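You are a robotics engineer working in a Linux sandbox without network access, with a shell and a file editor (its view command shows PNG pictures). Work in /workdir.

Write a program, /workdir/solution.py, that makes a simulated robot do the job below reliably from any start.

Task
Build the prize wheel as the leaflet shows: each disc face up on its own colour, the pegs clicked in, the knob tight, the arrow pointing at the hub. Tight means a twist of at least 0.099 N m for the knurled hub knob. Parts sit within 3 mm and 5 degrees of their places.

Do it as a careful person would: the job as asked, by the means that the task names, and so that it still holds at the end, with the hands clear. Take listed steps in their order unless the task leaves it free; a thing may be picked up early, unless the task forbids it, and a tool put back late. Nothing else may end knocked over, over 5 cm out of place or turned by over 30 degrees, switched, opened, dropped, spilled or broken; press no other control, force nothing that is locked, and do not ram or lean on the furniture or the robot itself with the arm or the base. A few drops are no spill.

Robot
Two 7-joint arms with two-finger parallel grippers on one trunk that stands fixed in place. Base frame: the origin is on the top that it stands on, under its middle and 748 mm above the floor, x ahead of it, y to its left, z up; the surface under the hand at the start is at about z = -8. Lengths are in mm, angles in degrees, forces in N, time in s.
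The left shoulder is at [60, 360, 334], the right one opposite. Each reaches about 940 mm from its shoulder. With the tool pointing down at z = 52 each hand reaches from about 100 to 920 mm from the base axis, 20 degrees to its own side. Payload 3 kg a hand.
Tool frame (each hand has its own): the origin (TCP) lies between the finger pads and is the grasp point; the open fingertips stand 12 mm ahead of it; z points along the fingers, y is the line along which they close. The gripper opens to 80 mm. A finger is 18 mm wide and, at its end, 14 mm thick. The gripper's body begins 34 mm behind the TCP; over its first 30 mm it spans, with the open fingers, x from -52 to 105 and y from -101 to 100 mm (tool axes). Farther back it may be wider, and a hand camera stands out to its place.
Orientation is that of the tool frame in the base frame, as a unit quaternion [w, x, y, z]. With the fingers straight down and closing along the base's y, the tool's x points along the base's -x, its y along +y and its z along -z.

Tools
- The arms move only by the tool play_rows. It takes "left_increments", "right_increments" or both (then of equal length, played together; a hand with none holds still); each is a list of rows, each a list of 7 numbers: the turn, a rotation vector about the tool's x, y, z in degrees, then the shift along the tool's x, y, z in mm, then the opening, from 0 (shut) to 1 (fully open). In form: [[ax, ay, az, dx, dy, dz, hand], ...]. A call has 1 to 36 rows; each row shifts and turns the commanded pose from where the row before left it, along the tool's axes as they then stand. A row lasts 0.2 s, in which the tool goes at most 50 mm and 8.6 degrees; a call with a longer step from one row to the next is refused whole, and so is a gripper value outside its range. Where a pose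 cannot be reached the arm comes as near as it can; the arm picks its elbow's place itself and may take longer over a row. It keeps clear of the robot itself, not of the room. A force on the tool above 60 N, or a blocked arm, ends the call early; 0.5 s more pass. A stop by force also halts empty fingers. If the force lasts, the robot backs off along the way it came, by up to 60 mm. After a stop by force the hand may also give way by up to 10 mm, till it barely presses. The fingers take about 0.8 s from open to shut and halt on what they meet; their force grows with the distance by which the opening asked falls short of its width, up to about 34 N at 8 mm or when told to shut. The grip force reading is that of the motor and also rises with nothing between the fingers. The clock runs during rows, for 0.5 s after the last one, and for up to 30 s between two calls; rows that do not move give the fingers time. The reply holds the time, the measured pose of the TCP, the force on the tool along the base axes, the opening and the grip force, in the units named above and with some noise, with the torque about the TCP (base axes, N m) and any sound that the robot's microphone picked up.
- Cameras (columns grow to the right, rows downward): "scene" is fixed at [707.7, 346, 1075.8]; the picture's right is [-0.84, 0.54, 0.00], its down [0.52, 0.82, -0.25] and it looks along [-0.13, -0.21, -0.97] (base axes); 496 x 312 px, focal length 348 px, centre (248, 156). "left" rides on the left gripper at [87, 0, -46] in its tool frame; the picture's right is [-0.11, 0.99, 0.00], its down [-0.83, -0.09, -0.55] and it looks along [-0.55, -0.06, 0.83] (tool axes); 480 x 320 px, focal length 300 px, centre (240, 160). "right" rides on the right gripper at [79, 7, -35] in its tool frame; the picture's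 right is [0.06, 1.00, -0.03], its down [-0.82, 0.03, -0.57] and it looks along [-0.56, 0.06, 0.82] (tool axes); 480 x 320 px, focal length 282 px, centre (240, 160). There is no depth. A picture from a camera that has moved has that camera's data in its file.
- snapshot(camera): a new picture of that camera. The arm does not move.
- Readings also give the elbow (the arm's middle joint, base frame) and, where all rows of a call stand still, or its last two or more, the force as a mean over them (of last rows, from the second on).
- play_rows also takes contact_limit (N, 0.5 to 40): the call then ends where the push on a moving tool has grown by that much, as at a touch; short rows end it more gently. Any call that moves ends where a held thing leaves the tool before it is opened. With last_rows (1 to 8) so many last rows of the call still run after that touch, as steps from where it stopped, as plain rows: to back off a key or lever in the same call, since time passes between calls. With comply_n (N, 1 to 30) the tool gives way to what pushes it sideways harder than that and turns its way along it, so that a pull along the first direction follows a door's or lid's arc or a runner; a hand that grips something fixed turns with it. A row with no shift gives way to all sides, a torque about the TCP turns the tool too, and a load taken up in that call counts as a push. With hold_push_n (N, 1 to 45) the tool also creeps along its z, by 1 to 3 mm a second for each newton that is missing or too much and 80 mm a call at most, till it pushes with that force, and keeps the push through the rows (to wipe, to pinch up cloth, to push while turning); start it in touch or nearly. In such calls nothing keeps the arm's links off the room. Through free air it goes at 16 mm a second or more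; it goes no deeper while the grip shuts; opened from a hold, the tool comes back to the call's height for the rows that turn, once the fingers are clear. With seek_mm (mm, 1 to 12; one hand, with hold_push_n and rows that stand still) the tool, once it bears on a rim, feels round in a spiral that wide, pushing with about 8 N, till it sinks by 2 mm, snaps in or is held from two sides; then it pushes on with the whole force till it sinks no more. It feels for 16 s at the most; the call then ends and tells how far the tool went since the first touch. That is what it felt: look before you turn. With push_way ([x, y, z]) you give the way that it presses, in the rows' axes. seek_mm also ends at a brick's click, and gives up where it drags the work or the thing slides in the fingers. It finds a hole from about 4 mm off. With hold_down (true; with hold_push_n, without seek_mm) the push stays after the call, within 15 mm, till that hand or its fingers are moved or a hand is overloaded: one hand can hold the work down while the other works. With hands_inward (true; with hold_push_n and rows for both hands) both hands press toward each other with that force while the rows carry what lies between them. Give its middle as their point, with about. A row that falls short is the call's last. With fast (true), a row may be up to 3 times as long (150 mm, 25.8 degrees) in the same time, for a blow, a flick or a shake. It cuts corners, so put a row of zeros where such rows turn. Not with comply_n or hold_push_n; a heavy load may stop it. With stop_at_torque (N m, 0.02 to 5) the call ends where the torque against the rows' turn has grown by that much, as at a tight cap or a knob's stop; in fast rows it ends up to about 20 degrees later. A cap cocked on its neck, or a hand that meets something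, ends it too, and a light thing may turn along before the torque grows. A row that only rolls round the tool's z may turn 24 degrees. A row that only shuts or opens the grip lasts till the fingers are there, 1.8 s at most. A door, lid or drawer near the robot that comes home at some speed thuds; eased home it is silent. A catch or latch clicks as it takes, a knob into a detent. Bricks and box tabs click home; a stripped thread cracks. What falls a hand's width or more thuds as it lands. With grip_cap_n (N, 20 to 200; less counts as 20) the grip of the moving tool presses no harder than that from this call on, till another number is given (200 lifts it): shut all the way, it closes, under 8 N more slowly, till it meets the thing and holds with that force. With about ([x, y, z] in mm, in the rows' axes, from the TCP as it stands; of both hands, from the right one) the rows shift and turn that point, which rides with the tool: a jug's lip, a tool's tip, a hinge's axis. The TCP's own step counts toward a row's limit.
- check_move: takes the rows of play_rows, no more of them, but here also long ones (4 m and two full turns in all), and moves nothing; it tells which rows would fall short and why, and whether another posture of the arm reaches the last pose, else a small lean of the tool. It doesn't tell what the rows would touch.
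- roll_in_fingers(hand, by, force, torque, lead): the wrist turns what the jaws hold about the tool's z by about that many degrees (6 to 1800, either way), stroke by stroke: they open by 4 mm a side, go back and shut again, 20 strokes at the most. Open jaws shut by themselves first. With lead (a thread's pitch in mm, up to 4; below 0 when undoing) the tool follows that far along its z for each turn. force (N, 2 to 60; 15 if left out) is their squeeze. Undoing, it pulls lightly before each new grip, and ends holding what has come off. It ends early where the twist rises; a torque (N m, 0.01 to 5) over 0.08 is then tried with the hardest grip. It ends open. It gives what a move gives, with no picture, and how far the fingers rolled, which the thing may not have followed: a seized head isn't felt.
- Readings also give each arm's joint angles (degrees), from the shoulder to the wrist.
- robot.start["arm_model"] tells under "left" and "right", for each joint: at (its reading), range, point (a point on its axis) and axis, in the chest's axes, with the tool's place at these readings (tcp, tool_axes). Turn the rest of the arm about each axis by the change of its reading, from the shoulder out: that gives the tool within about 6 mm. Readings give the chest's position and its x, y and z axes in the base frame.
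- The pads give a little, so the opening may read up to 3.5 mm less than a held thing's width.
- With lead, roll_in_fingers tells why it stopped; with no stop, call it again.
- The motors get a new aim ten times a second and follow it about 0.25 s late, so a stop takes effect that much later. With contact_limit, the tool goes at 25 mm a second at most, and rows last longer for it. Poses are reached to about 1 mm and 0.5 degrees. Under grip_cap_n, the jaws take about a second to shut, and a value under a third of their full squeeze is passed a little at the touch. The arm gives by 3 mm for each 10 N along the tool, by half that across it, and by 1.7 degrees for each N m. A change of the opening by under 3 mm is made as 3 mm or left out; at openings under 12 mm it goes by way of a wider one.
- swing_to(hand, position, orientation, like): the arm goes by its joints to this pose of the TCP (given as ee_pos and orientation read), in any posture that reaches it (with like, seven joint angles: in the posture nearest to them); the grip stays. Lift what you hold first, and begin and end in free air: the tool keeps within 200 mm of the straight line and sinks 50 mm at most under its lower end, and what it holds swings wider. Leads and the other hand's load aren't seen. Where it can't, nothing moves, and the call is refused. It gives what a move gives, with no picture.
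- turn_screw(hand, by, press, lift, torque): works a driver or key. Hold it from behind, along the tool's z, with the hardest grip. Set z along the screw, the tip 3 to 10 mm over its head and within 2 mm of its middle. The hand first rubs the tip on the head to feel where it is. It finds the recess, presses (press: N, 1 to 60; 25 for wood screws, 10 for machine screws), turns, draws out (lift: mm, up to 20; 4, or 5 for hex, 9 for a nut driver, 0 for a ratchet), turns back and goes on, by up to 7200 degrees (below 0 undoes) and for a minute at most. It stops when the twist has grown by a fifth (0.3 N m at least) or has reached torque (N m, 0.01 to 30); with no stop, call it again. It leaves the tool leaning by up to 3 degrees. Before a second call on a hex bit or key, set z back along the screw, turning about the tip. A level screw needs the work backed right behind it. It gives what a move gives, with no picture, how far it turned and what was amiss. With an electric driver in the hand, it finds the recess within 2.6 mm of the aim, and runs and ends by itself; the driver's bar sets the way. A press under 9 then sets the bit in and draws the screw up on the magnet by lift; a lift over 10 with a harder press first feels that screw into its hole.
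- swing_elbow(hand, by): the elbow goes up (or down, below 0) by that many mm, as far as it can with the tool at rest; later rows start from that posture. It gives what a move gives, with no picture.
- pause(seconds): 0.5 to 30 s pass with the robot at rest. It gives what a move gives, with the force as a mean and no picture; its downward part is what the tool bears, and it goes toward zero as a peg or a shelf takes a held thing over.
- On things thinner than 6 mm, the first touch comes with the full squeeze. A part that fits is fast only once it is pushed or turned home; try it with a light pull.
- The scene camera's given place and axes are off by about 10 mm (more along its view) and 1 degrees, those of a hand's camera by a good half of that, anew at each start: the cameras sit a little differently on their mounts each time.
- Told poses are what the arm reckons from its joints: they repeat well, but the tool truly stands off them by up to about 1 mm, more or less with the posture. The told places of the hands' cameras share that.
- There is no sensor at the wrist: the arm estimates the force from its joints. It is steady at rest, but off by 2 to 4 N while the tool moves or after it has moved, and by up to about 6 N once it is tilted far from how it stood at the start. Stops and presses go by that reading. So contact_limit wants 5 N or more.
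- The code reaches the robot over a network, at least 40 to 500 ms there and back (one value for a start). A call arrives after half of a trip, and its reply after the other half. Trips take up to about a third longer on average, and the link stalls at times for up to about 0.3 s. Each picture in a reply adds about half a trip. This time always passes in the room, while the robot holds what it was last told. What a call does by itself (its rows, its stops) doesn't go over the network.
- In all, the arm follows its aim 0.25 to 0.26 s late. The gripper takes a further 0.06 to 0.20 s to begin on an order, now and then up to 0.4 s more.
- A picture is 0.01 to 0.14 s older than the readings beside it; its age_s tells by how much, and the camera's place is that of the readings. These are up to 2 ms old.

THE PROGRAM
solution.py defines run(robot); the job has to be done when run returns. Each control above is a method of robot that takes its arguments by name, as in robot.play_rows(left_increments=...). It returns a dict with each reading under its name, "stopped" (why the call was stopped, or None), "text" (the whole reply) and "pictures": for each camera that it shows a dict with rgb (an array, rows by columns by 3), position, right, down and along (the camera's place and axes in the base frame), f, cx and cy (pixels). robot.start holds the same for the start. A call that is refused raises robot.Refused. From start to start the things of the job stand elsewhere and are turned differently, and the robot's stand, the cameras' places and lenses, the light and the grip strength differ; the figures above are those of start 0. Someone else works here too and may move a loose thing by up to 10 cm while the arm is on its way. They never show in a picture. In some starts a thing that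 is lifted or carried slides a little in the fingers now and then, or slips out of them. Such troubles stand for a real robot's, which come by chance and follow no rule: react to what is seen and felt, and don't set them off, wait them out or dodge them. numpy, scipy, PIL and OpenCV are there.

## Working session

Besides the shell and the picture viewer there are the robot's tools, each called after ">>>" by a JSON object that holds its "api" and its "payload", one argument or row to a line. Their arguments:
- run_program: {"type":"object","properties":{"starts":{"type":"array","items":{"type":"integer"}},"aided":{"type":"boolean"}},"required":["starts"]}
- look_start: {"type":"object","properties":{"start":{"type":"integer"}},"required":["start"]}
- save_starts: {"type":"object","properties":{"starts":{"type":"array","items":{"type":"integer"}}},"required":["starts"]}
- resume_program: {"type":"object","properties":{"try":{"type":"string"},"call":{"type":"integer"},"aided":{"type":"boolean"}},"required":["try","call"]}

Start 0 reads:
time: 0.0
left_ee_pos: [495.9, 453.9, 269.4]
left_orientation: [0.0, 0.0, 1.0, 0.0]
left_ft_force: [0.0, 0.0, 0.0]
left_torque: [0.0, 0.0, 0.0]
left_gripper_width: 79.9
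left_gripper_force: 0.1
left_joint angles: [-14.2, -12.7, 2.1, 142.8, 0.6, 49.9, -12.6]
left_elbow: [70.8, 360.0, 660.1]
right_ee_pos: [594.5, 0.3, 285.5]
right_orientation: [0.0, 0.0, 1.0, 0.0]
right_ft_force: [0.0, 0.0, 0.0]
right_torque: [0.0, 0.0, 0.0]
right_gripper_width: 79.9
right_gripper_force: 0.1
right_joint angles: [31.1, 19.0, 3.3, 100.0, -1.2, 61.1, 34.8]
right_elbow: [211.9, -263.0, 606.1]
chest position: [0.1, -0.0, 334.1]
chest axes: [[1.0, -0.0001, 0.0], [0.0001, 1.0, 0.0], [0.0, 0.0, 1.0]]
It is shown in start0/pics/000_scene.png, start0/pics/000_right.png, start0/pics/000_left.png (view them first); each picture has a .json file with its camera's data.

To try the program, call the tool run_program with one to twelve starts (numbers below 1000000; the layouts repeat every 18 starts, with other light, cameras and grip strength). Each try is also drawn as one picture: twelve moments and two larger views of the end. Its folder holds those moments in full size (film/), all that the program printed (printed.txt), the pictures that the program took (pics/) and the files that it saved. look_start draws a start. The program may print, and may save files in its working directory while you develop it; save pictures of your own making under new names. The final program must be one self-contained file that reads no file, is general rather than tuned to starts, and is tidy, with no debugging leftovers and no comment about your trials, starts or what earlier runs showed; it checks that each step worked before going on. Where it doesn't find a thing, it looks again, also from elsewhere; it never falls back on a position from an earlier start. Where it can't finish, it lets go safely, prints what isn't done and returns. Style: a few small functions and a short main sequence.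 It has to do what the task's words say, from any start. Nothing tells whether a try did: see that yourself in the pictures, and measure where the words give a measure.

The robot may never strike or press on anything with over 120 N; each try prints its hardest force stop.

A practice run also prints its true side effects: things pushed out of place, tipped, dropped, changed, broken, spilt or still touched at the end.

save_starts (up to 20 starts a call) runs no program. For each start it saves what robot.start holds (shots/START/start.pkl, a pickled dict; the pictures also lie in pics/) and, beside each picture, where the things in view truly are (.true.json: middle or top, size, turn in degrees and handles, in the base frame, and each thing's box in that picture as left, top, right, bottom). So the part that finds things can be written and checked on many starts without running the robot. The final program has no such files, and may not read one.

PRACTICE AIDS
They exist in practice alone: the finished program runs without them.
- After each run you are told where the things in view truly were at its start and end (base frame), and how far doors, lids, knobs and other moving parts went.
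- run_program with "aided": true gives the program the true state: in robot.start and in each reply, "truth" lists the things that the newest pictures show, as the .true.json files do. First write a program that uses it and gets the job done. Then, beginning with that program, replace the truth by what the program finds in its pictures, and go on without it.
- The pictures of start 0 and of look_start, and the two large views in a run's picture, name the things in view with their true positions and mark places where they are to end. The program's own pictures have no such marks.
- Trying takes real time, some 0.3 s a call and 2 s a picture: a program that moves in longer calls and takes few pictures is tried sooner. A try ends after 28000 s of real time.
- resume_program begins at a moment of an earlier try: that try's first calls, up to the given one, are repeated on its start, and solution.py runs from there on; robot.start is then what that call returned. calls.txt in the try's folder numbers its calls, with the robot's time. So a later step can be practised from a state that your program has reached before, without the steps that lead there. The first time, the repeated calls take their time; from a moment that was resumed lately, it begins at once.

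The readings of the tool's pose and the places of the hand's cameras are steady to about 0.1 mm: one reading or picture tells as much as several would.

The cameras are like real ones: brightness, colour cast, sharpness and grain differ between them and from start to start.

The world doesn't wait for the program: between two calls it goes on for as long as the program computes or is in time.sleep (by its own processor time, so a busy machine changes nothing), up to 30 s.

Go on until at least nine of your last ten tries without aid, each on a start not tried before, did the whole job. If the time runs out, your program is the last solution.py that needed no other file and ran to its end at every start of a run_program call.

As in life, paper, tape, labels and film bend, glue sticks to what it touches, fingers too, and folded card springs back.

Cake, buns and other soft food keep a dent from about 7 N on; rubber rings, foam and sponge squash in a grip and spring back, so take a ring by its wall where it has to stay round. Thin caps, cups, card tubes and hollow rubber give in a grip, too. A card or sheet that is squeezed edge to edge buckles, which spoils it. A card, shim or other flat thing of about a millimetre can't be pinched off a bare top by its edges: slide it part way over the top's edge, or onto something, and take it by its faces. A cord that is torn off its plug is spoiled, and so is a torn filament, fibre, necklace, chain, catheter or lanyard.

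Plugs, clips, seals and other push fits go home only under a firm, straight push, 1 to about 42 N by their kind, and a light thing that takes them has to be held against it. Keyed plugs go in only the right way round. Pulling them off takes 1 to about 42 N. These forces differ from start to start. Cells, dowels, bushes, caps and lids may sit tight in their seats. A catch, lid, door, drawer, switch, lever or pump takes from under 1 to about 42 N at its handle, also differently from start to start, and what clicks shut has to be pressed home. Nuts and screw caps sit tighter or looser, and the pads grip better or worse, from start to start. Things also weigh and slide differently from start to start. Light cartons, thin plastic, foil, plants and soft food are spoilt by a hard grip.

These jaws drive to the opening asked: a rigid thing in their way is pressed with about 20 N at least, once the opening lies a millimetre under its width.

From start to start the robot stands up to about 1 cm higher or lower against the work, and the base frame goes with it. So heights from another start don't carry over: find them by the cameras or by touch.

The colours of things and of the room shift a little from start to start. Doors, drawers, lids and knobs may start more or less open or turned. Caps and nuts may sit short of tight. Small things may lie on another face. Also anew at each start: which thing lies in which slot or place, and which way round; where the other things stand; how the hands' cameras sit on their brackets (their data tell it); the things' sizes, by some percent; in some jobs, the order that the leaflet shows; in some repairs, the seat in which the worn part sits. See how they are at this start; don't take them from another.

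```bash
cd /workdir; ls -laR . | head -50; cat start0/pics/*.json; nproc; python3 -c "import cv2,scipy,numpy;print(cv2.__version__,scipy.__version__,numpy.__version__)"
```

```text
.:
total 16
drwxr-xr-x  4 agent agent 4096 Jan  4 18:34 .
drwxr-xr-x 22 root  root  4096 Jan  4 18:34 ..
drwxr-xr-x  2 agent agent 4096 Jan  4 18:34 pics
drwxr-xr-x  3 agent agent 4096 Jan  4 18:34 start0

./pics:
total 8
drwxr-xr-x 2 agent agent 4096 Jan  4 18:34 .
drwxr-xr-x 4 agent agent 4096 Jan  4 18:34 ..

./start0:
total 12
drwxr-xr-x 3 agent agent 4096 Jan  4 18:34 .
drwxr-xr-x 4 agent agent 4096 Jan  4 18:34 ..
drwxr-xr-x 2 agent agent 4096 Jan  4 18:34 pics

./start0/pics:
total 704
drwxr-xr-x 2 agent agent   4096 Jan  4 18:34 .
drwxr-xr-x 3 agent agent   4096 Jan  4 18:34 ..
-rw-r--r-- 1 agent agent    194 Jan  1  1970 000_left.json
-rw-r--r-- 1 agent agent 215660 Jan  1  1970 000_left.png
-rw-r--r-- 1 agent agent    192 Jan  1  1970 000_right.json
-rw-r--r-- 1 agent agent 246059 Jan  1  1970 000_right.png
-rw-r--r-- 1 agent agent    195 Jan  1  1970 000_scene.json
-rw-r--r-- 1 agent agent 231830 Jan  1  1970 000_scene.png
{"position": [409.7, 454.0, 315.9], "right": [0.1092, 0.994, 0.0017], "down": [0.8284, -0.0919, 0.5525], "along": [0.5493, -0.059, -0.8335], "f": 299.5, "cx": 240.0, "cy": 160.0, "age_s": 0.038}{"position": [514.3, 6.8, 320.3], "right": [-0.0624, 0.9977, 0.0275], "down": [0.8244, 0.036, 0.5649], "along": [0.5626, 0.0578, -0.8247], "f": 282.4, "cx": 240.0, "cy": 160.0, "age_s": 0.026}{"position": [707.7, 346.0, 1075.8], "right": [-0.8426, 0.5385, 0.0], "down": [0.522, 0.8167, -0.2459], "along": [-0.1324, -0.2072, -0.9693], "f": 348.3, "cx": 248.0, "cy": 156.0, "age_s": 0.068}2
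4.12.0 1.16.1 2.3.5
```

View /workdir/start0/pics/000_scene.png

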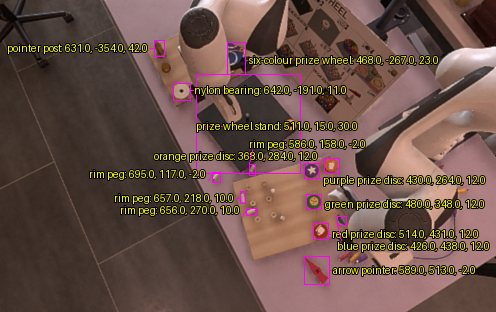

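View /workdir/start0/pics/000_right.png

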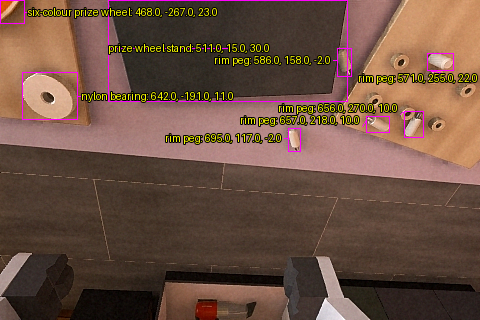

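View /workdir/start0/pics/000_left.png

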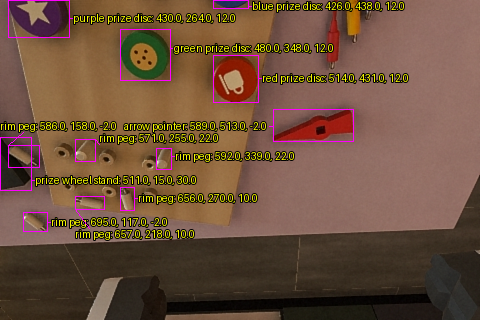

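>>> {"api": "save_starts", "payload": {
  "starts": [0,1,2,3,4,5,6,7,8,9,10,11,12,13,14,15,16,17]
}}

```text
shots/0: start.pkl, pics/000_scene.true.json, pics/000_right.true.json, pics/000_left.true.json
shots/1: start.pkl, pics/000_scene.true.json, pics/000_right.true.json, pics/000_left.true.json
shots/2: start.pkl, pics/000_scene.true.json, pics/000_right.true.json, pics/000_left.true.json
shots/3: start.pkl, pics/000_scene.true.json, pics/000_right.true.json, pics/000_left.true.json
shots/4: start.pkl, pics/000_scene.true.json, pics/000_right.true.json, pics/000_left.true.json
shots/5: start.pkl, pics/000_scene.true.json, pics/000_right.true.json, pics/000_left.true.json
shots/6: start.pkl, pics/000_scene.true.json, pics/000_right.true.json, pics/000_left.true.json
shots/7: start.pkl, pics/000_scene.true.json, pics/000_right.true.json, pics/000_left.true.json
shots/8: start.pkl, pics/000_scene.true.json, pics/000_right.true.json, pics/000_left.true.json
shots/9: start.pkl, pics/000_scene.true.json, pics/000_right.true.json, pics/000_left.true.json
shots/10: start.pkl, pics/000_scene.true.json, pics/000_right.true.json, pics/000_left.true.json
shots/11: start.pkl, pics/000_scene.true.json, pics/000_right.true.json, pics/000_left.true.json
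shots/12: start.pkl, pics/000_scene.true.json, pics/000_right.true.json, pics/000_left.true.json
shots/13: start.pkl, pics/000_scene.true.json, pics/000_right.true.json, pics/000_left.true.json
shots/14: start.pkl, pics/000_scene.true.json, pics/000_right.true.json, pics/000_left.true.json
shots/15: start.pkl, pics/000_scene.true.json, pics/000_right.true.json, pics/000_left.true.json
shots/16: start.pkl, pics/000_scene.true.json, pics/000_right.true.json, pics/000_left.true.json
shots/17: start.pkl, pics/000_scene.true.json, pics/000_right.true.json, pics/000_left.true.json
```

>>> {"api": "look_start", "payload": {
  "start": 1
}}

```text
time: 0.0
left_ee_pos: [465.0, 500.1, 345.8]
left_orientation: [0.0, 0.0, 1.0, 0.0]
left_ft_force: [0.0, 0.0, 0.0]
left_torque: [0.0, 0.0, 0.0]
left_gripper_width: 80.0
left_gripper_force: 0.1
left_joint angles: [-18.5, -21.2, -0.5, 138.9, -0.2, 62.3, -18.9]
left_elbow: [23.9, 349.0, 658.0]
right_ee_pos: [484.8, 16.7, 310.2]
right_orientation: [0.0, 0.0, 1.0, 0.0]
right_ft_force: [0.0, 0.0, 0.0]
right_torque: [0.0, 0.0, 0.0]
right_gripper_width: 80.0
right_gripper_force: 0.0
right_joint angles: [37.3, 4.6, 4.4, 116.1, -0.4, 59.3, 41.8]
right_elbow: [142.1, -290.0, 642.2]
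chest position: [-0.1, 0.1, 333.9]
chest axes: [[1.0, 0.0001, 0.0], [-0.0001, 1.0, 0.0], [0.0, 0.0, 1.0]]
pictures: runs/002_start1/pics/000_scene.png, runs/002_start1/pics/000_right.png, runs/002_start1/pics/000_left.png
```

```bash
cd /workdir; ls shots/0 shots/0/pics; cat shots/0/pics/000_scene.true.json; echo; cat shots/0/pics/000_right.true.json; echo; python3 -c "
import pickle
d=pickle.load(open('shots/0/start.pkl','rb'))
for k,v in d.items():
    if k!='pictures': print(k,v)
print({k:(v if k!='rgb' else v.shape) for k,v in d['pictures']['left'].items()})
"
```

```text
shots/0:
pics
start.pkl

shots/0/pics:
000_left.json
000_left.png
000_left.true.json
000_right.json
000_right.png
000_right.true.json
000_scene.json
000_scene.png
000_scene.true.json
{"time_s": 0.0, "things": [{"name": "prize wheel stand", "centre": [511.0, 15.0, 30.0], "size": [244.0, 244.0, 76.0], "yaw": 95.0, "tilt": 0, "foot_top_z": [-8.0, 68.0], "box": [196, 74, 300, 173]}, {"name": "nylon bearing", "centre": [642.0, -191.0, 11.0], "size": [55.0, 55.0, 12.0], "yaw": 160.0, "tilt": 0, "foot_top_z": [4.0, 17.0], "box": [173, 83, 190, 100]}, {"name": "six-colour prize wheel", "centre": [468.0, -267.0, 23.0], "size": [213.0, 213.0, 37.0], "yaw": -127.0, "tilt": 0, "foot_top_z": [4.0, 41.0], "box": [227, 42, 245, 74]}, {"name": "red prize disc", "centre": [514.0, 431.0, 12.0], "size": [45.0, 45.0, 15.0], "yaw": 16.0, "tilt": 0, "foot_top_z": [4.0, 20.0], "box": [313, 223, 328, 239]}, {"name": "green prize disc", "centre": [480.0, 348.0, 12.0], "size": [45.0, 45.0, 15.0], "yaw": 98.0, "tilt": 0, "foot_top_z": [4.0, 20.0], "box": [306, 194, 321, 209]}, {"name": "orange prize disc", "centre": [368.0, 284.0, 12.0], "size": [45.0, 45.0, 15.0], "yaw": 136.0, "tilt": 0, "foot_top_z": [4.0, 20.0], "box":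 [324, 158, 339, 173]}, {"name": "blue prize disc", "centre": [426.0, 438.0, 12.0], "size": [45.0, 45.0, 15.0], "yaw": 64.0, "tilt": 0, "foot_top_z": [4.0, 20.0], "box": [337, 216, 346, 225]}, {"name": "purple prize disc", "centre": [430.0, 264.0, 12.0], "size": [45.0, 45.0, 15.0], "yaw": -127.0, "tilt": 0, "foot_top_z": [4.0, 20.0], "box": [304, 163, 319, 178]}, {"name": "pointer post", "centre": [631.0, -354.0, 42.0], "size": [16.0, 16.0, 75.0], "yaw": -149.0, "tilt": 0, "foot_top_z": [4.0, 80.0], "box": [154, 40, 164, 56]}, {"name": "arrow pointer", "centre": [589.0, 513.0, -2.0], "size": [92.0, 26.0, 12.0], "yaw": 98.0, "tilt": 0, "foot_top_z": [-8.0, 4.0], "box": [304, 256, 329, 284]}, {"name": "rim peg", "centre": [586.0, 158.0, -2.0], "size": [12.0, 12.0, 35.0], "yaw": -55.0, "tilt": 90, "foot_top_z": [-10.0, 7.0], "box": [249, 164, 255, 175]}, {"name": "rim peg", "centre": [571.0, 255.0, 22.0], "size": [12.0, 12.0, 35.0], "yaw": 24.0, "tilt": 0, "foot_top_z": [4.0, 39.0]}, {"name": "rim peg", "centre": [592.0, 339.0, 22.0], "size": [12.0, 12.0, 35.0], "yaw": 128.0, "tilt": 0, "foot_top_z": [4.0, 39.0]}, {"name": "rim peg", "centre": [695.0, 117.0, -2.0], "size": [12.0, 12.0, 35.0], "yaw": -157.0, "tilt": 90, "foot_top_z": [-8.0, 4.0], "box": [212, 172, 220, 182]}, {"name": "rim peg", "centre": [657.0, 218.0, 10.0], "size": [12.0, 12.0, 35.0], "yaw": 156.0, "tilt": 90, "foot_top_z": [3.0, 18.0], "box": [240, 191, 245, 203]}, {"name": "rim peg", "centre": [656.0, 270.0, 10.0], "size": [12.0, 12.0, 35.0], "yaw": 85.0, "tilt": 90, "foot_top_z": [3.0, 18.0], "box": [246, 208, 257, 215]}]}
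{"time_s": 0.0, "things": [{"name": "prize wheel stand", "centre": [511.0, 15.0, 30.0], "size": [244.0, 244.0, 76.0], "yaw": 95.0, "tilt": 0, "foot_top_z": [-8.0, 68.0], "box": [108, 0, 347, 101]}, {"name": "nylon bearing", "centre": [642.0, -191.0, 11.0], "size": [55.0, 55.0, 12.0], "yaw": 160.0, "tilt": 0, "foot_top_z": [4.0, 17.0], "box": [22, 72, 77, 119]}, {"name": "six-colour prize wheel", "centre": [468.0, -267.0, 23.0], "size": [213.0, 213.0, 37.0], "yaw": -127.0, "tilt": 0, "foot_top_z": [4.0, 41.0], "box": [0, 0, 24, 23]}, {"name": "red prize disc", "centre": [514.0, 431.0, 12.0], "size": [45.0, 45.0, 15.0], "yaw": 16.0, "tilt": 0, "foot_top_z": [4.0, 20.0]}, {"name": "green prize disc", "centre": [480.0, 348.0, 12.0], "size": [45.0, 45.0, 15.0], "yaw": 98.0, "tilt": 0, "foot_top_z": [4.0, 20.0]}, {"name": "orange prize disc", "centre": [368.0, 284.0, 12.0], "size": [45.0, 45.0, 15.0], "yaw": 136.0, "tilt": 0, "foot_top_z": [4.0, 20.0]}, {"name": "blue prize disc", "centre": [426.0, 438.0, 12.0], "size": [45.0, 45.0, 15.0], "yaw": 64.0, "tilt": 0, "foot_top_z": [4.0, 20.0]}, {"name": "purple prize disc", "centre": [430.0, 264.0, 12.0], "size": [45.0, 45.0, 15.0], "yaw": -127.0, "tilt": 0, "foot_top_z": [4.0, 20.0]}, {"name": "pointer post", "centre": [631.0, -354.0, 42.0], "size": [16.0, 16.0, 75.0], "yaw": -149.0, "tilt": 0, "foot_top_z": [4.0, 80.0]}, {"name": "arrow pointer", "centre": [589.0, 513.0, -2.0], "size": [92.0, 26.0, 12.0], "yaw": 98.0, "tilt": 0, "foot_top_z": [-8.0, 4.0]}, {"name": "rim peg", "centre": [586.0, 158.0, -2.0], "size": [12.0, 12.0, 35.0], "yaw": -55.0, "tilt": 90, "foot_top_z": [-10.0, 7.0], "box": [337, 48, 351, 76]}, {"name": "rim peg", "centre": [571.0, 255.0, 22.0], "size": [12.0, 12.0, 35.0], "yaw": 24.0, "tilt": 0, "foot_top_z":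 [4.0, 39.0], "box": [427, 53, 453, 70]}, {"name": "rim peg", "centre": [592.0, 339.0, 22.0], "size": [12.0, 12.0, 35.0], "yaw": 128.0, "tilt": 0, "foot_top_z": [4.0, 39.0]}, {"name": "rim peg", "centre": [695.0, 117.0, -2.0], "size": [12.0, 12.0, 35.0], "yaw": -157.0, "tilt": 90, "foot_top_z": [-8.0, 4.0], "box": [288, 128, 300, 151]}, {"name": "rim peg", "centre": [657.0, 218.0, 10.0], "size": [12.0, 12.0, 35.0], "yaw": 156.0, "tilt": 90, "foot_top_z": [3.0, 18.0], "box": [366, 116, 389, 132]}, {"name": "rim peg", "centre": [656.0, 270.0, 10.0], "size": [12.0, 12.0, 35.0], "yaw": 85.0, "tilt": 90, "foot_top_z": [3.0, 18.0], "box": [404, 111, 423, 137]}]}
stopped None
text time: 0.0
left_ee_pos: [495.9, 453.9, 269.4]
left_orientation: [0.0, 0.0, 1.0, 0.0]
left_ft_force: [0.0, 0.0, 0.0]
left_torque: [0.0, 0.0, 0.0]
left_gripper_width: 79.9
left_gripper_force: 0.1
left_joint angles: [-14.2, -12.7, 2.1, 142.8, 0.6, 49.9, -12.6]
left_elbow: [70.8, 360.0, 660.1]
right_ee_pos: [594.5, 0.3, 285.5]
right_orientation: [0.0, 0.0, 1.0, 0.0]
right_ft_force: [0.0, 0.0, 0.0]
right_torque: [0.0, 0.0, 0.0]
right_gripper_width: 79.9
right_gripper_force: 0.1
right_joint angles: [31.1, 19.0, 3.3, 100.0, -1.2, 61.1, 34.8]
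right_elbow: [211.9, -263.0, 606.1]
chest position: [0.1, -0.0, 334.1]
chest axes: [[1.0, -0.0001, 0.0], [0.0001, 1.0, 0.0], [0.0, 0.0, 1.0]]
time 0.0
left_ee_pos [495.9, 453.9, 269.4]
left_orientation [0.0, 0.0, 1.0, 0.0]
left_ft_force [0.0, 0.0, 0.0]
left_torque [0.0, 0.0, 0.0]
left_gripper_width 79.9
left_gripper_force 0.1
left_joint angles [-14.2, -12.7, 2.1, 142.8, 0.6, 49.9, -12.6]
left_elbow [70.8, 360.0, 660.1]
right_ee_pos [594.5, 0.3, 285.5]
right_orientation [0.0, 0.0, 1.0, 0.0]
right_ft_force [0.0, 0.0, 0.0]
right_torque [0.0, 0.0, 0.0]
right_gripper_width 79.9
right_gripper_force 0.1
right_joint angles [31.1, 19.0, 3.3, 100.0, -1.2, 61.1, 34.8]
right_elbow [211.9, -263.0, 606.1]
chest position [0.1, -0.0, 334.1]
chest axes [[1.0, -0.0001, 0.0], [0.0001, 1.0, 0.0], [0.0, 0.0, 1.0]]
arm_model {'left': {'at': [-14.21, -12.75, 2.08, 142.81, 0.63, 49.9, -12.58], 'range': [[-164.0, 164.0], [-99.0, 99.0], [-164.0, 164.0], [6.0, 174.0], [-164.0, 164.0], [-33.0, 179.0], [-209.0, 119.0]], 'point': [[60.0, 360.0, 0.0], [60.0, 360.0, 0.0], [-7.6, 342.9, 308.2], [71.1, 359.7, 326.4], [409.9, 434.4, 142.4], [409.9, 434.4, 142.4], [495.9, 453.5, 35.4]], 'axis': [[0.0, 0.0, -1.0], [-0.2456, 0.9694, 0.0], [0.2139, 0.0542, -0.9754], [-0.211, 0.9775, 0.008], [-0.7469, -0.1665, 0.6437], [-0.2179, 0.976, -0.0003], [-0.0006, 0.0002, 1.0]], 'slides': [False, False, False, False, False, False, False], 'tcp': [495.9, 453.5, -64.6], 'tool_axes': [[-1.0, -0.0002, -0.0006], [-0.0002, 1.0, -0.0002], [0.0006, -0.0002, -1.0]]}, 'right': {'at': [31.09, 18.99, 3.25, 99.95, -1.21, 61.09, 34.79], 'range': [[-164.0, 164.0], [-99.0, 99.0], [-164.0, 164.0], [6.0, 174.0], [-164.0, 164.0], [-33.0, 179.0], [-209.0, 119.0]], 'point': [[60.0, -360.0, 0.0], [60.0, -360.0, 0.0], [148.0, -306.9, 298.8],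 [212.3, -262.7, 272.0], [522.3, -49.7, 158.6], [522.3, -49.7, 158.6], [594.6, 0.4, 51.6]], 'axis': [[0.0, 0.0, 1.0], [-0.5164, 0.8563, 0.0], [0.2786, 0.168, 0.9456], [-0.5615, 0.8272, 0.0185], [0.7193, 0.499, -0.4834], [-0.57, 0.8216, 0.0], [0.0001, 0.0001, -1.0]], 'slides': [False, False, False, False, False, False, False], 'tcp': [594.6, 0.4, -48.4], 'tool_axes': [[-1.0, 0.0006, -0.0001], [0.0006, 1.0, 0.0001], [0.0001, 0.0001, -1.0]]}}
{'position': array([409.7, 454. , 315.9]), 'right': array([0.1092, 0.994 , 0.0017]), 'down': array([ 0.8284, -0.0919,  0.5525]), 'along': array([ 0.5493, -0.059 , -0.8335]), 'f': 299.5, 'cx': 240.0, 'cy': 160.0, 'age_s': 0.038, 'rgb': (320, 480, 3)}
```

View /workdir/runs/002_start1/pics/000_scene.png

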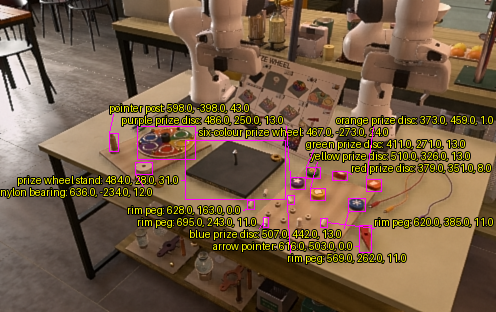

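View /workdir/runs/002_start1/pics/000_right.png

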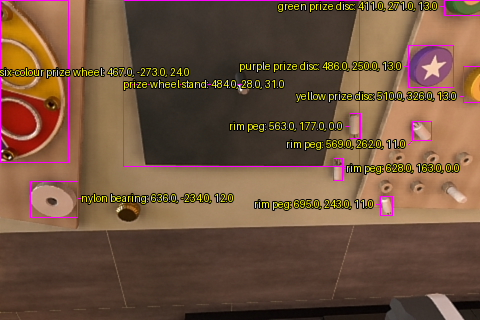

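```bash
cd /workdir; mkdir -p v; cat > mont.py <<'E'
import sys,cv2,numpy as np
def mont(files,out,cols=2,s=1.0):
    ims=[cv2.imread(f) if isinstance(f,str) else f for f in files]
    ims=[cv2.resize(i,None,fx=s,fy=s,interpolation=cv2.INTER_CUBIC) for i in ims]
    h=max(i.shape[0] for i in ims);w=max(i.shape[1] for i in ims)
    rows=(len(ims)+cols-1)//cols
    M=np.zeros((rows*h,cols*w,3),np.uint8)
    for k,i in enumerate(ims):
        M[(k//cols)*h:(k//cols)*h+i.shape[0],(k%cols)*w:(k%cols)*w+i.shape[1]]=i
        if isinstance(files[k],str):
            cv2.putText(M,files[k][-28:],((k%cols)*w+2,(k//cols)*h+12),0,0.4,(0,255,255),1)
    cv2.imwrite(out,M)
if __name__=='__main__':
    mont(sys.argv[4:],sys.argv[1],int(sys.argv[2]),float(sys.argv[3]))
E
python3 mont.py v/a.png 3 1.3 $(for i in 0 1 2 3 4 5 6 7 8; do echo shots/$i/pics/000_scene.png; done)
python3 mont.py v/b.png 3 1.3 $(for i in 9 10 11 12 13 14 15 16 17; do echo shots/$i/pics/000_scene.png; done)
python3 - <<'E'
import json,pickle
for s in range(18):
    d=pickle.load(open(f'shots/{s}/start.pkl','rb'))
    print('==',s,d['left_ee_pos'],d['right_ee_pos'],d['pictures']['scene']['position'],d['pictures']['scene']['f'])
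    seen={}
    for c in ['scene','left','right']:
        for t in json.load(open(f'shots/{s}/pics/000_{c}.true.json'))['things']:
            seen[(t['name'],tuple(t['centre']))]=t
    if s<6:
      for t in seen.values(): print('  ',t['name'],[int(x) for x in t['centre']],[int(x) for x in t['size']],int(t['yaw']),t['tilt'],t['foot_top_z'],{k:v for k,v in t.items() if k not in('name','centre','size','yaw','tilt','foot_top_z','box')} or '')
E
```

```text
== 0 [495.9, 453.9, 269.4] [594.5, 0.3, 285.5] [ 707.7  346.  1075.8] 348.3
   prize wheel stand [511, 15, 30] [244, 244, 76] 95 0 [-8.0, 68.0] 
   nylon bearing [642, -191, 11] [55, 55, 12] 160 0 [4.0, 17.0] 
   six-colour prize wheel [468, -267, 23] [213, 213, 37] -127 0 [4.0, 41.0] 
   red prize disc [514, 431, 12] [45, 45, 15] 16 0 [4.0, 20.0] 
   green prize disc [480, 348, 12] [45, 45, 15] 98 0 [4.0, 20.0] 
   orange prize disc [368, 284, 12] [45, 45, 15] 136 0 [4.0, 20.0] 
   blue prize disc [426, 438, 12] [45, 45, 15] 64 0 [4.0, 20.0] 
   purple prize disc [430, 264, 12] [45, 45, 15] -127 0 [4.0, 20.0] 
   pointer post [631, -354, 42] [16, 16, 75] -149 0 [4.0, 80.0] 
   arrow pointer [589, 513, -2] [92, 26, 12] 98 0 [-8.0, 4.0] 
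   rim peg [586, 158, -2] [12, 12, 35] -55 90 [-10.0, 7.0] 
   rim peg [571, 255, 22] [12, 12, 35] 24 0 [4.0, 39.0] 
   rim peg [592, 339, 22] [12, 12, 35] 128 0 [4.0, 39.0] 
   rim peg [695, 117, -2] [12, 12, 35] -157 90 [-8.0, 4.0] 
   rim peg [657, 218, 10] [12, 12, 35] 156 90 [3.0, 18.0] 
   rim peg [656, 270, 10] [12, 12, 35] 85 90 [3.0, 18.0] 
== 1 [465.0, 500.1, 345.8] [484.8, 16.7, 310.2] [1510.2  642.7  805.6] 428.6
   prize wheel stand [484, 28, 31] [240, 240, 75] 85 0 [-6.0, 68.0] 
   nylon bearing [636, -234, 12] [54, 54, 12] 112 0 [6.0, 18.0] 
   six-colour prize wheel [467, -273, 24] [210, 210, 36] 39 0 [6.0, 42.0] 
   red prize disc [379, 351, 8] [44, 44, 15] -119 20 [-9.0, 25.0] 
   yellow prize disc [510, 326, 13] [44, 44, 15] -144 0 [6.0, 21.0] 
   green prize disc [411, 271, 13] [44, 44, 15] -175 0 [6.0, 21.0] 
   orange prize disc [373, 459, 1] [44, 44, 15] 58 0 [-6.0, 9.0] 
   blue prize disc [507, 442, 13] [44, 44, 15] -6 0 [6.0, 21.0] 
   purple prize disc [486, 250, 13] [44, 44, 15] 25 0 [6.0, 21.0] 
   pointer post [598, -398, 43] [16, 16, 74] -158 0 [6.0, 80.0] 
   arrow pointer [616, 503, 0] [91, 26, 12] -155 0 [-6.0, 6.0] 
   rim peg [563, 177, 0] [12, 12, 34] 12 90 [-6.0, 6.0] 
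   rim peg [569, 262, 11] [12, 12, 34] 135 90 [4.0, 19.0] 
   rim peg [620, 385, 11] [12, 12, 34] 94 90 [4.0, 19.0] 
   rim peg [628, 163, 0] [12, 12, 34] -174 90 [-6.0, 6.0] 
   rim peg [695, 243, 11] [12, 12, 34] 114 90 [4.0, 19.0] 
== 2 [545.1, 427.8, 296.9] [621.0, -34.9, 274.4] [ 732.2   49.3 1135.6] 366.1
   prize wheel stand [533, 2, 31] [237, 237, 74] 97 0 [-6.0, 68.0] 
   nylon bearing [657, -224, 12] [53, 53, 12] -118 0 [6.0, 17.0] 
   six-colour prize wheel [514, -281, 23] [207, 207, 35] 115 0 [6.0, 41.0] 
   red prize disc [351, 353, 1] [43, 43, 15] 68 0 [-6.0, 9.0] 
   yellow prize disc [520, 223, 13] [43, 43, 15] 90 0 [6.0, 20.0] 
   green prize disc [413, 192, 13] [43, 43, 15] -165 0 [6.0, 20.0] 
   orange prize disc [355, 428, 1] [43, 43, 15] -140 0 [-6.0, 9.0] 
   blue prize disc [491, 304, 13] [43, 43, 15] 126 0 [6.0, 20.0] 
   purple prize disc [541, 416, 13] [43, 43, 15] 144 0 [6.0, 20.0] 
   pointer post [654, -391, 42] [16, 16, 73] 1 0 [6.0, 79.0] 
   arrow pointer [664, 392, 12] [90, 26, 12] -28 0 [6.0, 17.0] 
   rim peg [581, 220, 12] [12, 12, 34] 170 90 [6.0, 17.0] 
   rim peg [639, 284, 12] [12, 12, 34] 125 90 [6.0, 17.0] 
   rim peg [624, 310, 24] [12, 12, 34] 90 0 [8.0, 41.0] 
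   rim peg [685, 229, 12] [12, 12, 34] 47 90 [6.0, 17.0] 
   rim peg [681, 272, 22] [12, 12, 34] -175 0 [6.0, 39.0] 
== 3 [379.2, 497.1, 246.3] [560.4, 55.5, 255.9] [ 839.1  -46.  1070.3] 355.7
   prize wheel stand [500, 110, 31] [226, 226, 70] 77 0 [-4.0, 67.0] 
   nylon bearing [671, -122, 2] [51, 51, 11] 36 0 [-4.0, 8.0] 
   six-colour prize wheel [451, -210, 24] [197, 197, 34] 2 0 [8.0, 41.0] 
   red prize disc [342, 401, 3] [41, 41, 14] 144 0 [-4.0, 10.0] 
   yellow prize disc [563, 450, 15] [41, 41, 14] 156 0 [8.0, 22.0] 
   green prize disc [412, 312, 15] [41, 41, 14] 33 0 [8.0, 22.0] 
   orange prize disc [328, 488, 3] [41, 41, 14] -111 0 [-4.0, 10.0] 
   blue prize disc [519, 504, 15] [41, 41, 14] 3 0 [7.0, 22.0] 
   purple prize disc [486, 296, 15] [41, 41, 14] 7 0 [8.0, 22.0] 
   pointer post [606, -282, 42] [15, 15, 70] 9 0 [8.0, 77.0] 
   arrow pointer [690, 432, 13] [86, 24, 11] 27 0 [8.0, 19.0] 
   rim peg [584, 234, 2] [11, 11, 32] 89 90 [-6.0, 10.0] 
   rim peg [586, 350, 23] [11, 11, 32] 2 0 [8.0, 39.0] 
   rim peg [617, 404, 13] [11, 11, 32] 57 90 [6.0, 20.0] 
   rim peg [610, 250, 2] [11, 11, 32] -111 90 [-6.0, 10.0] 
   rim peg [664, 304, 13] [11, 11, 32] 97 90 [6.0, 20.0] 
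== 4 [418.3, 525.6, 348.7] [526.3, 59.6, 301.6] [ 908.6 -578.   796.7] 274.3
   prize wheel stand [498, 37, 33] [249, 249, 78] 79 0 [-6.0, 72.0] 
   nylon bearing [661, -172, 13] [56, 56, 12] 28 0 [7.0, 19.0] 
   six-colour prize wheel [469, -257, 26] [218, 218, 37] -49 0 [7.0, 44.0] 
   red prize disc [345, 358, 8] [46, 46, 16] 19 17 [-8.0, 24.0] 
   yellow prize disc [468, 445, 15] [46, 46, 16] 68 0 [7.0, 22.0] 
   green prize disc [479, 245, 15] [46, 46, 16] 25 0 [7.0, 22.0] 
   orange prize disc [335, 442, 2] [46, 46, 16] -119 0 [-6.0, 10.0] 
   blue prize disc [403, 294, 15] [46, 46, 16] 72 0 [7.0, 22.0] 
   purple prize disc [522, 352, 15] [46, 46, 16] -121 0 [7.0, 22.0] 
   pointer post [635, -345, 45] [17, 17, 77] 84 0 [7.0, 84.0] 
   arrow pointer [556, 525, 10] [94, 27, 12] -161 15 [-6.0, 26.0] 
   rim peg [573, 256, 13] [12, 12, 35] 67 90 [5.0, 20.0] 
   rim peg [616, 291, 13] [12, 12, 35] -123 90 [5.0, 20.0] 
   rim peg [597, 386, 13] [12, 12, 35] 66 90 [5.0, 20.0] 
   rim peg [682, 242, 13] [12, 12, 35] -126 90 [5.0, 20.0] 
   rim peg [695, 330, 13] [12, 12, 35] 81 90 [5.0, 20.0] 
== 5 [289.5, 425.8, 344.1] [483.1, 39.1, 251.1] [ 982.1   69.1 1383.8] 428.6
   prize wheel stand [465, 71, 25] [223, 223, 70] 77 0 [-9.0, 60.0] 
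   nylon bearing [667, -10, -4] [50, 50, 11] -112 0 [-9.0, 2.0] 
   six-colour prize wheel [452, -234, 19] [195, 195, 33] 177 0 [2.0, 35.0] 
   red prize disc [526, 353, 9] [41, 41, 14] -89 0 [2.0, 16.0] 
   yellow prize disc [424, 337, 9] [41, 41, 14] -72 0 [2.0, 16.0] 
   green prize disc [411, 252, 9] [41, 41, 14] -37 0 [2.0, 16.0] 
   orange prize disc [384, 488, -2] [41, 41, 14] 62 0 [-9.0, 5.0] 
   blue prize disc [479, 297, 9] [41, 41, 14] 2 0 [2.0, 16.0] 
   purple prize disc [472, 423, 9] [41, 41, 14] -27 0 [2.0, 16.0] 
   pointer post [625, -269, 36] [15, 15, 69] 76 0 [2.0, 71.0] 
   arrow pointer [568, 559, -4] [85, 24, 11] 156 0 [-9.0, 2.0] 
   rim peg [588, 289, 20] [11, 11, 32] 100 0 [4.0, 35.0] 
   rim peg [599, 331, 7] [11, 11, 32] 106 90 [2.0, 13.0] 
   rim peg [585, 378, 18] [11, 11, 32] 123 0 [2.0, 33.0] 
   rim peg [633, 271, 18] [11, 11, 32] -2 0 [2.0, 33.0] 
   rim peg [700, 271, -4] [11, 11, 32] -77 90 [-9.0, 2.0] 
== 6 [381.9, 533.0, 348.4] [551.4, 96.1, 344.6] [1009.1  761.  1183.7] 428.6
== 7 [490.8, 414.7, 293.2] [565.8, -53.8, 347.4] [ 801.   236.6 1070.1] 356.1
== 8 [473.3, 484.1, 348.1] [581.7, -10.2, 340.7] [1015.1  808.  1103.9] 428.6
== 9 [416.7, 526.8, 279.2] [637.6, 27.4, 326.2] [1030.2  702.9  619.5] 402.9
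== 10 [412.3, 530.4, 276.8] [609.5, -13.3, 296.3] [ 703.6   97.5 1069.7] 380.4
== 11 [420.0, 479.4, 293.6] [484.7, -6.9, 343.2] [1122.5  577.2  770.1] 373.4
== 12 [459.5, 493.6, 315.0] [525.3, -10.5, 331.1] [ 891.7  318.8 1363.6] 428.6
== 13 [392.2, 445.6, 282.3] [509.2, 63.1, 348.1] [ 914.9 -675.   632.8] 334.5
== 14 [498.5, 450.4, 262.3] [484.8, -18.0, 299.0] [1145.1 -651.1 1079.5] 428.6
== 15 [497.8, 446.4, 244.4] [596.9, -48.6, 261.0] [ 937.7  123.7 1050.3] 409.0
== 16 [421.5, 523.8, 343.1] [574.2, 54.5, 280.3] [ 740.1  456.8 1049.5] 390.1
== 17 [368.7, 451.7, 278.2] [523.2, 49.5, 334.6] [ 794.5  322.5 1074.1] 360.3
```

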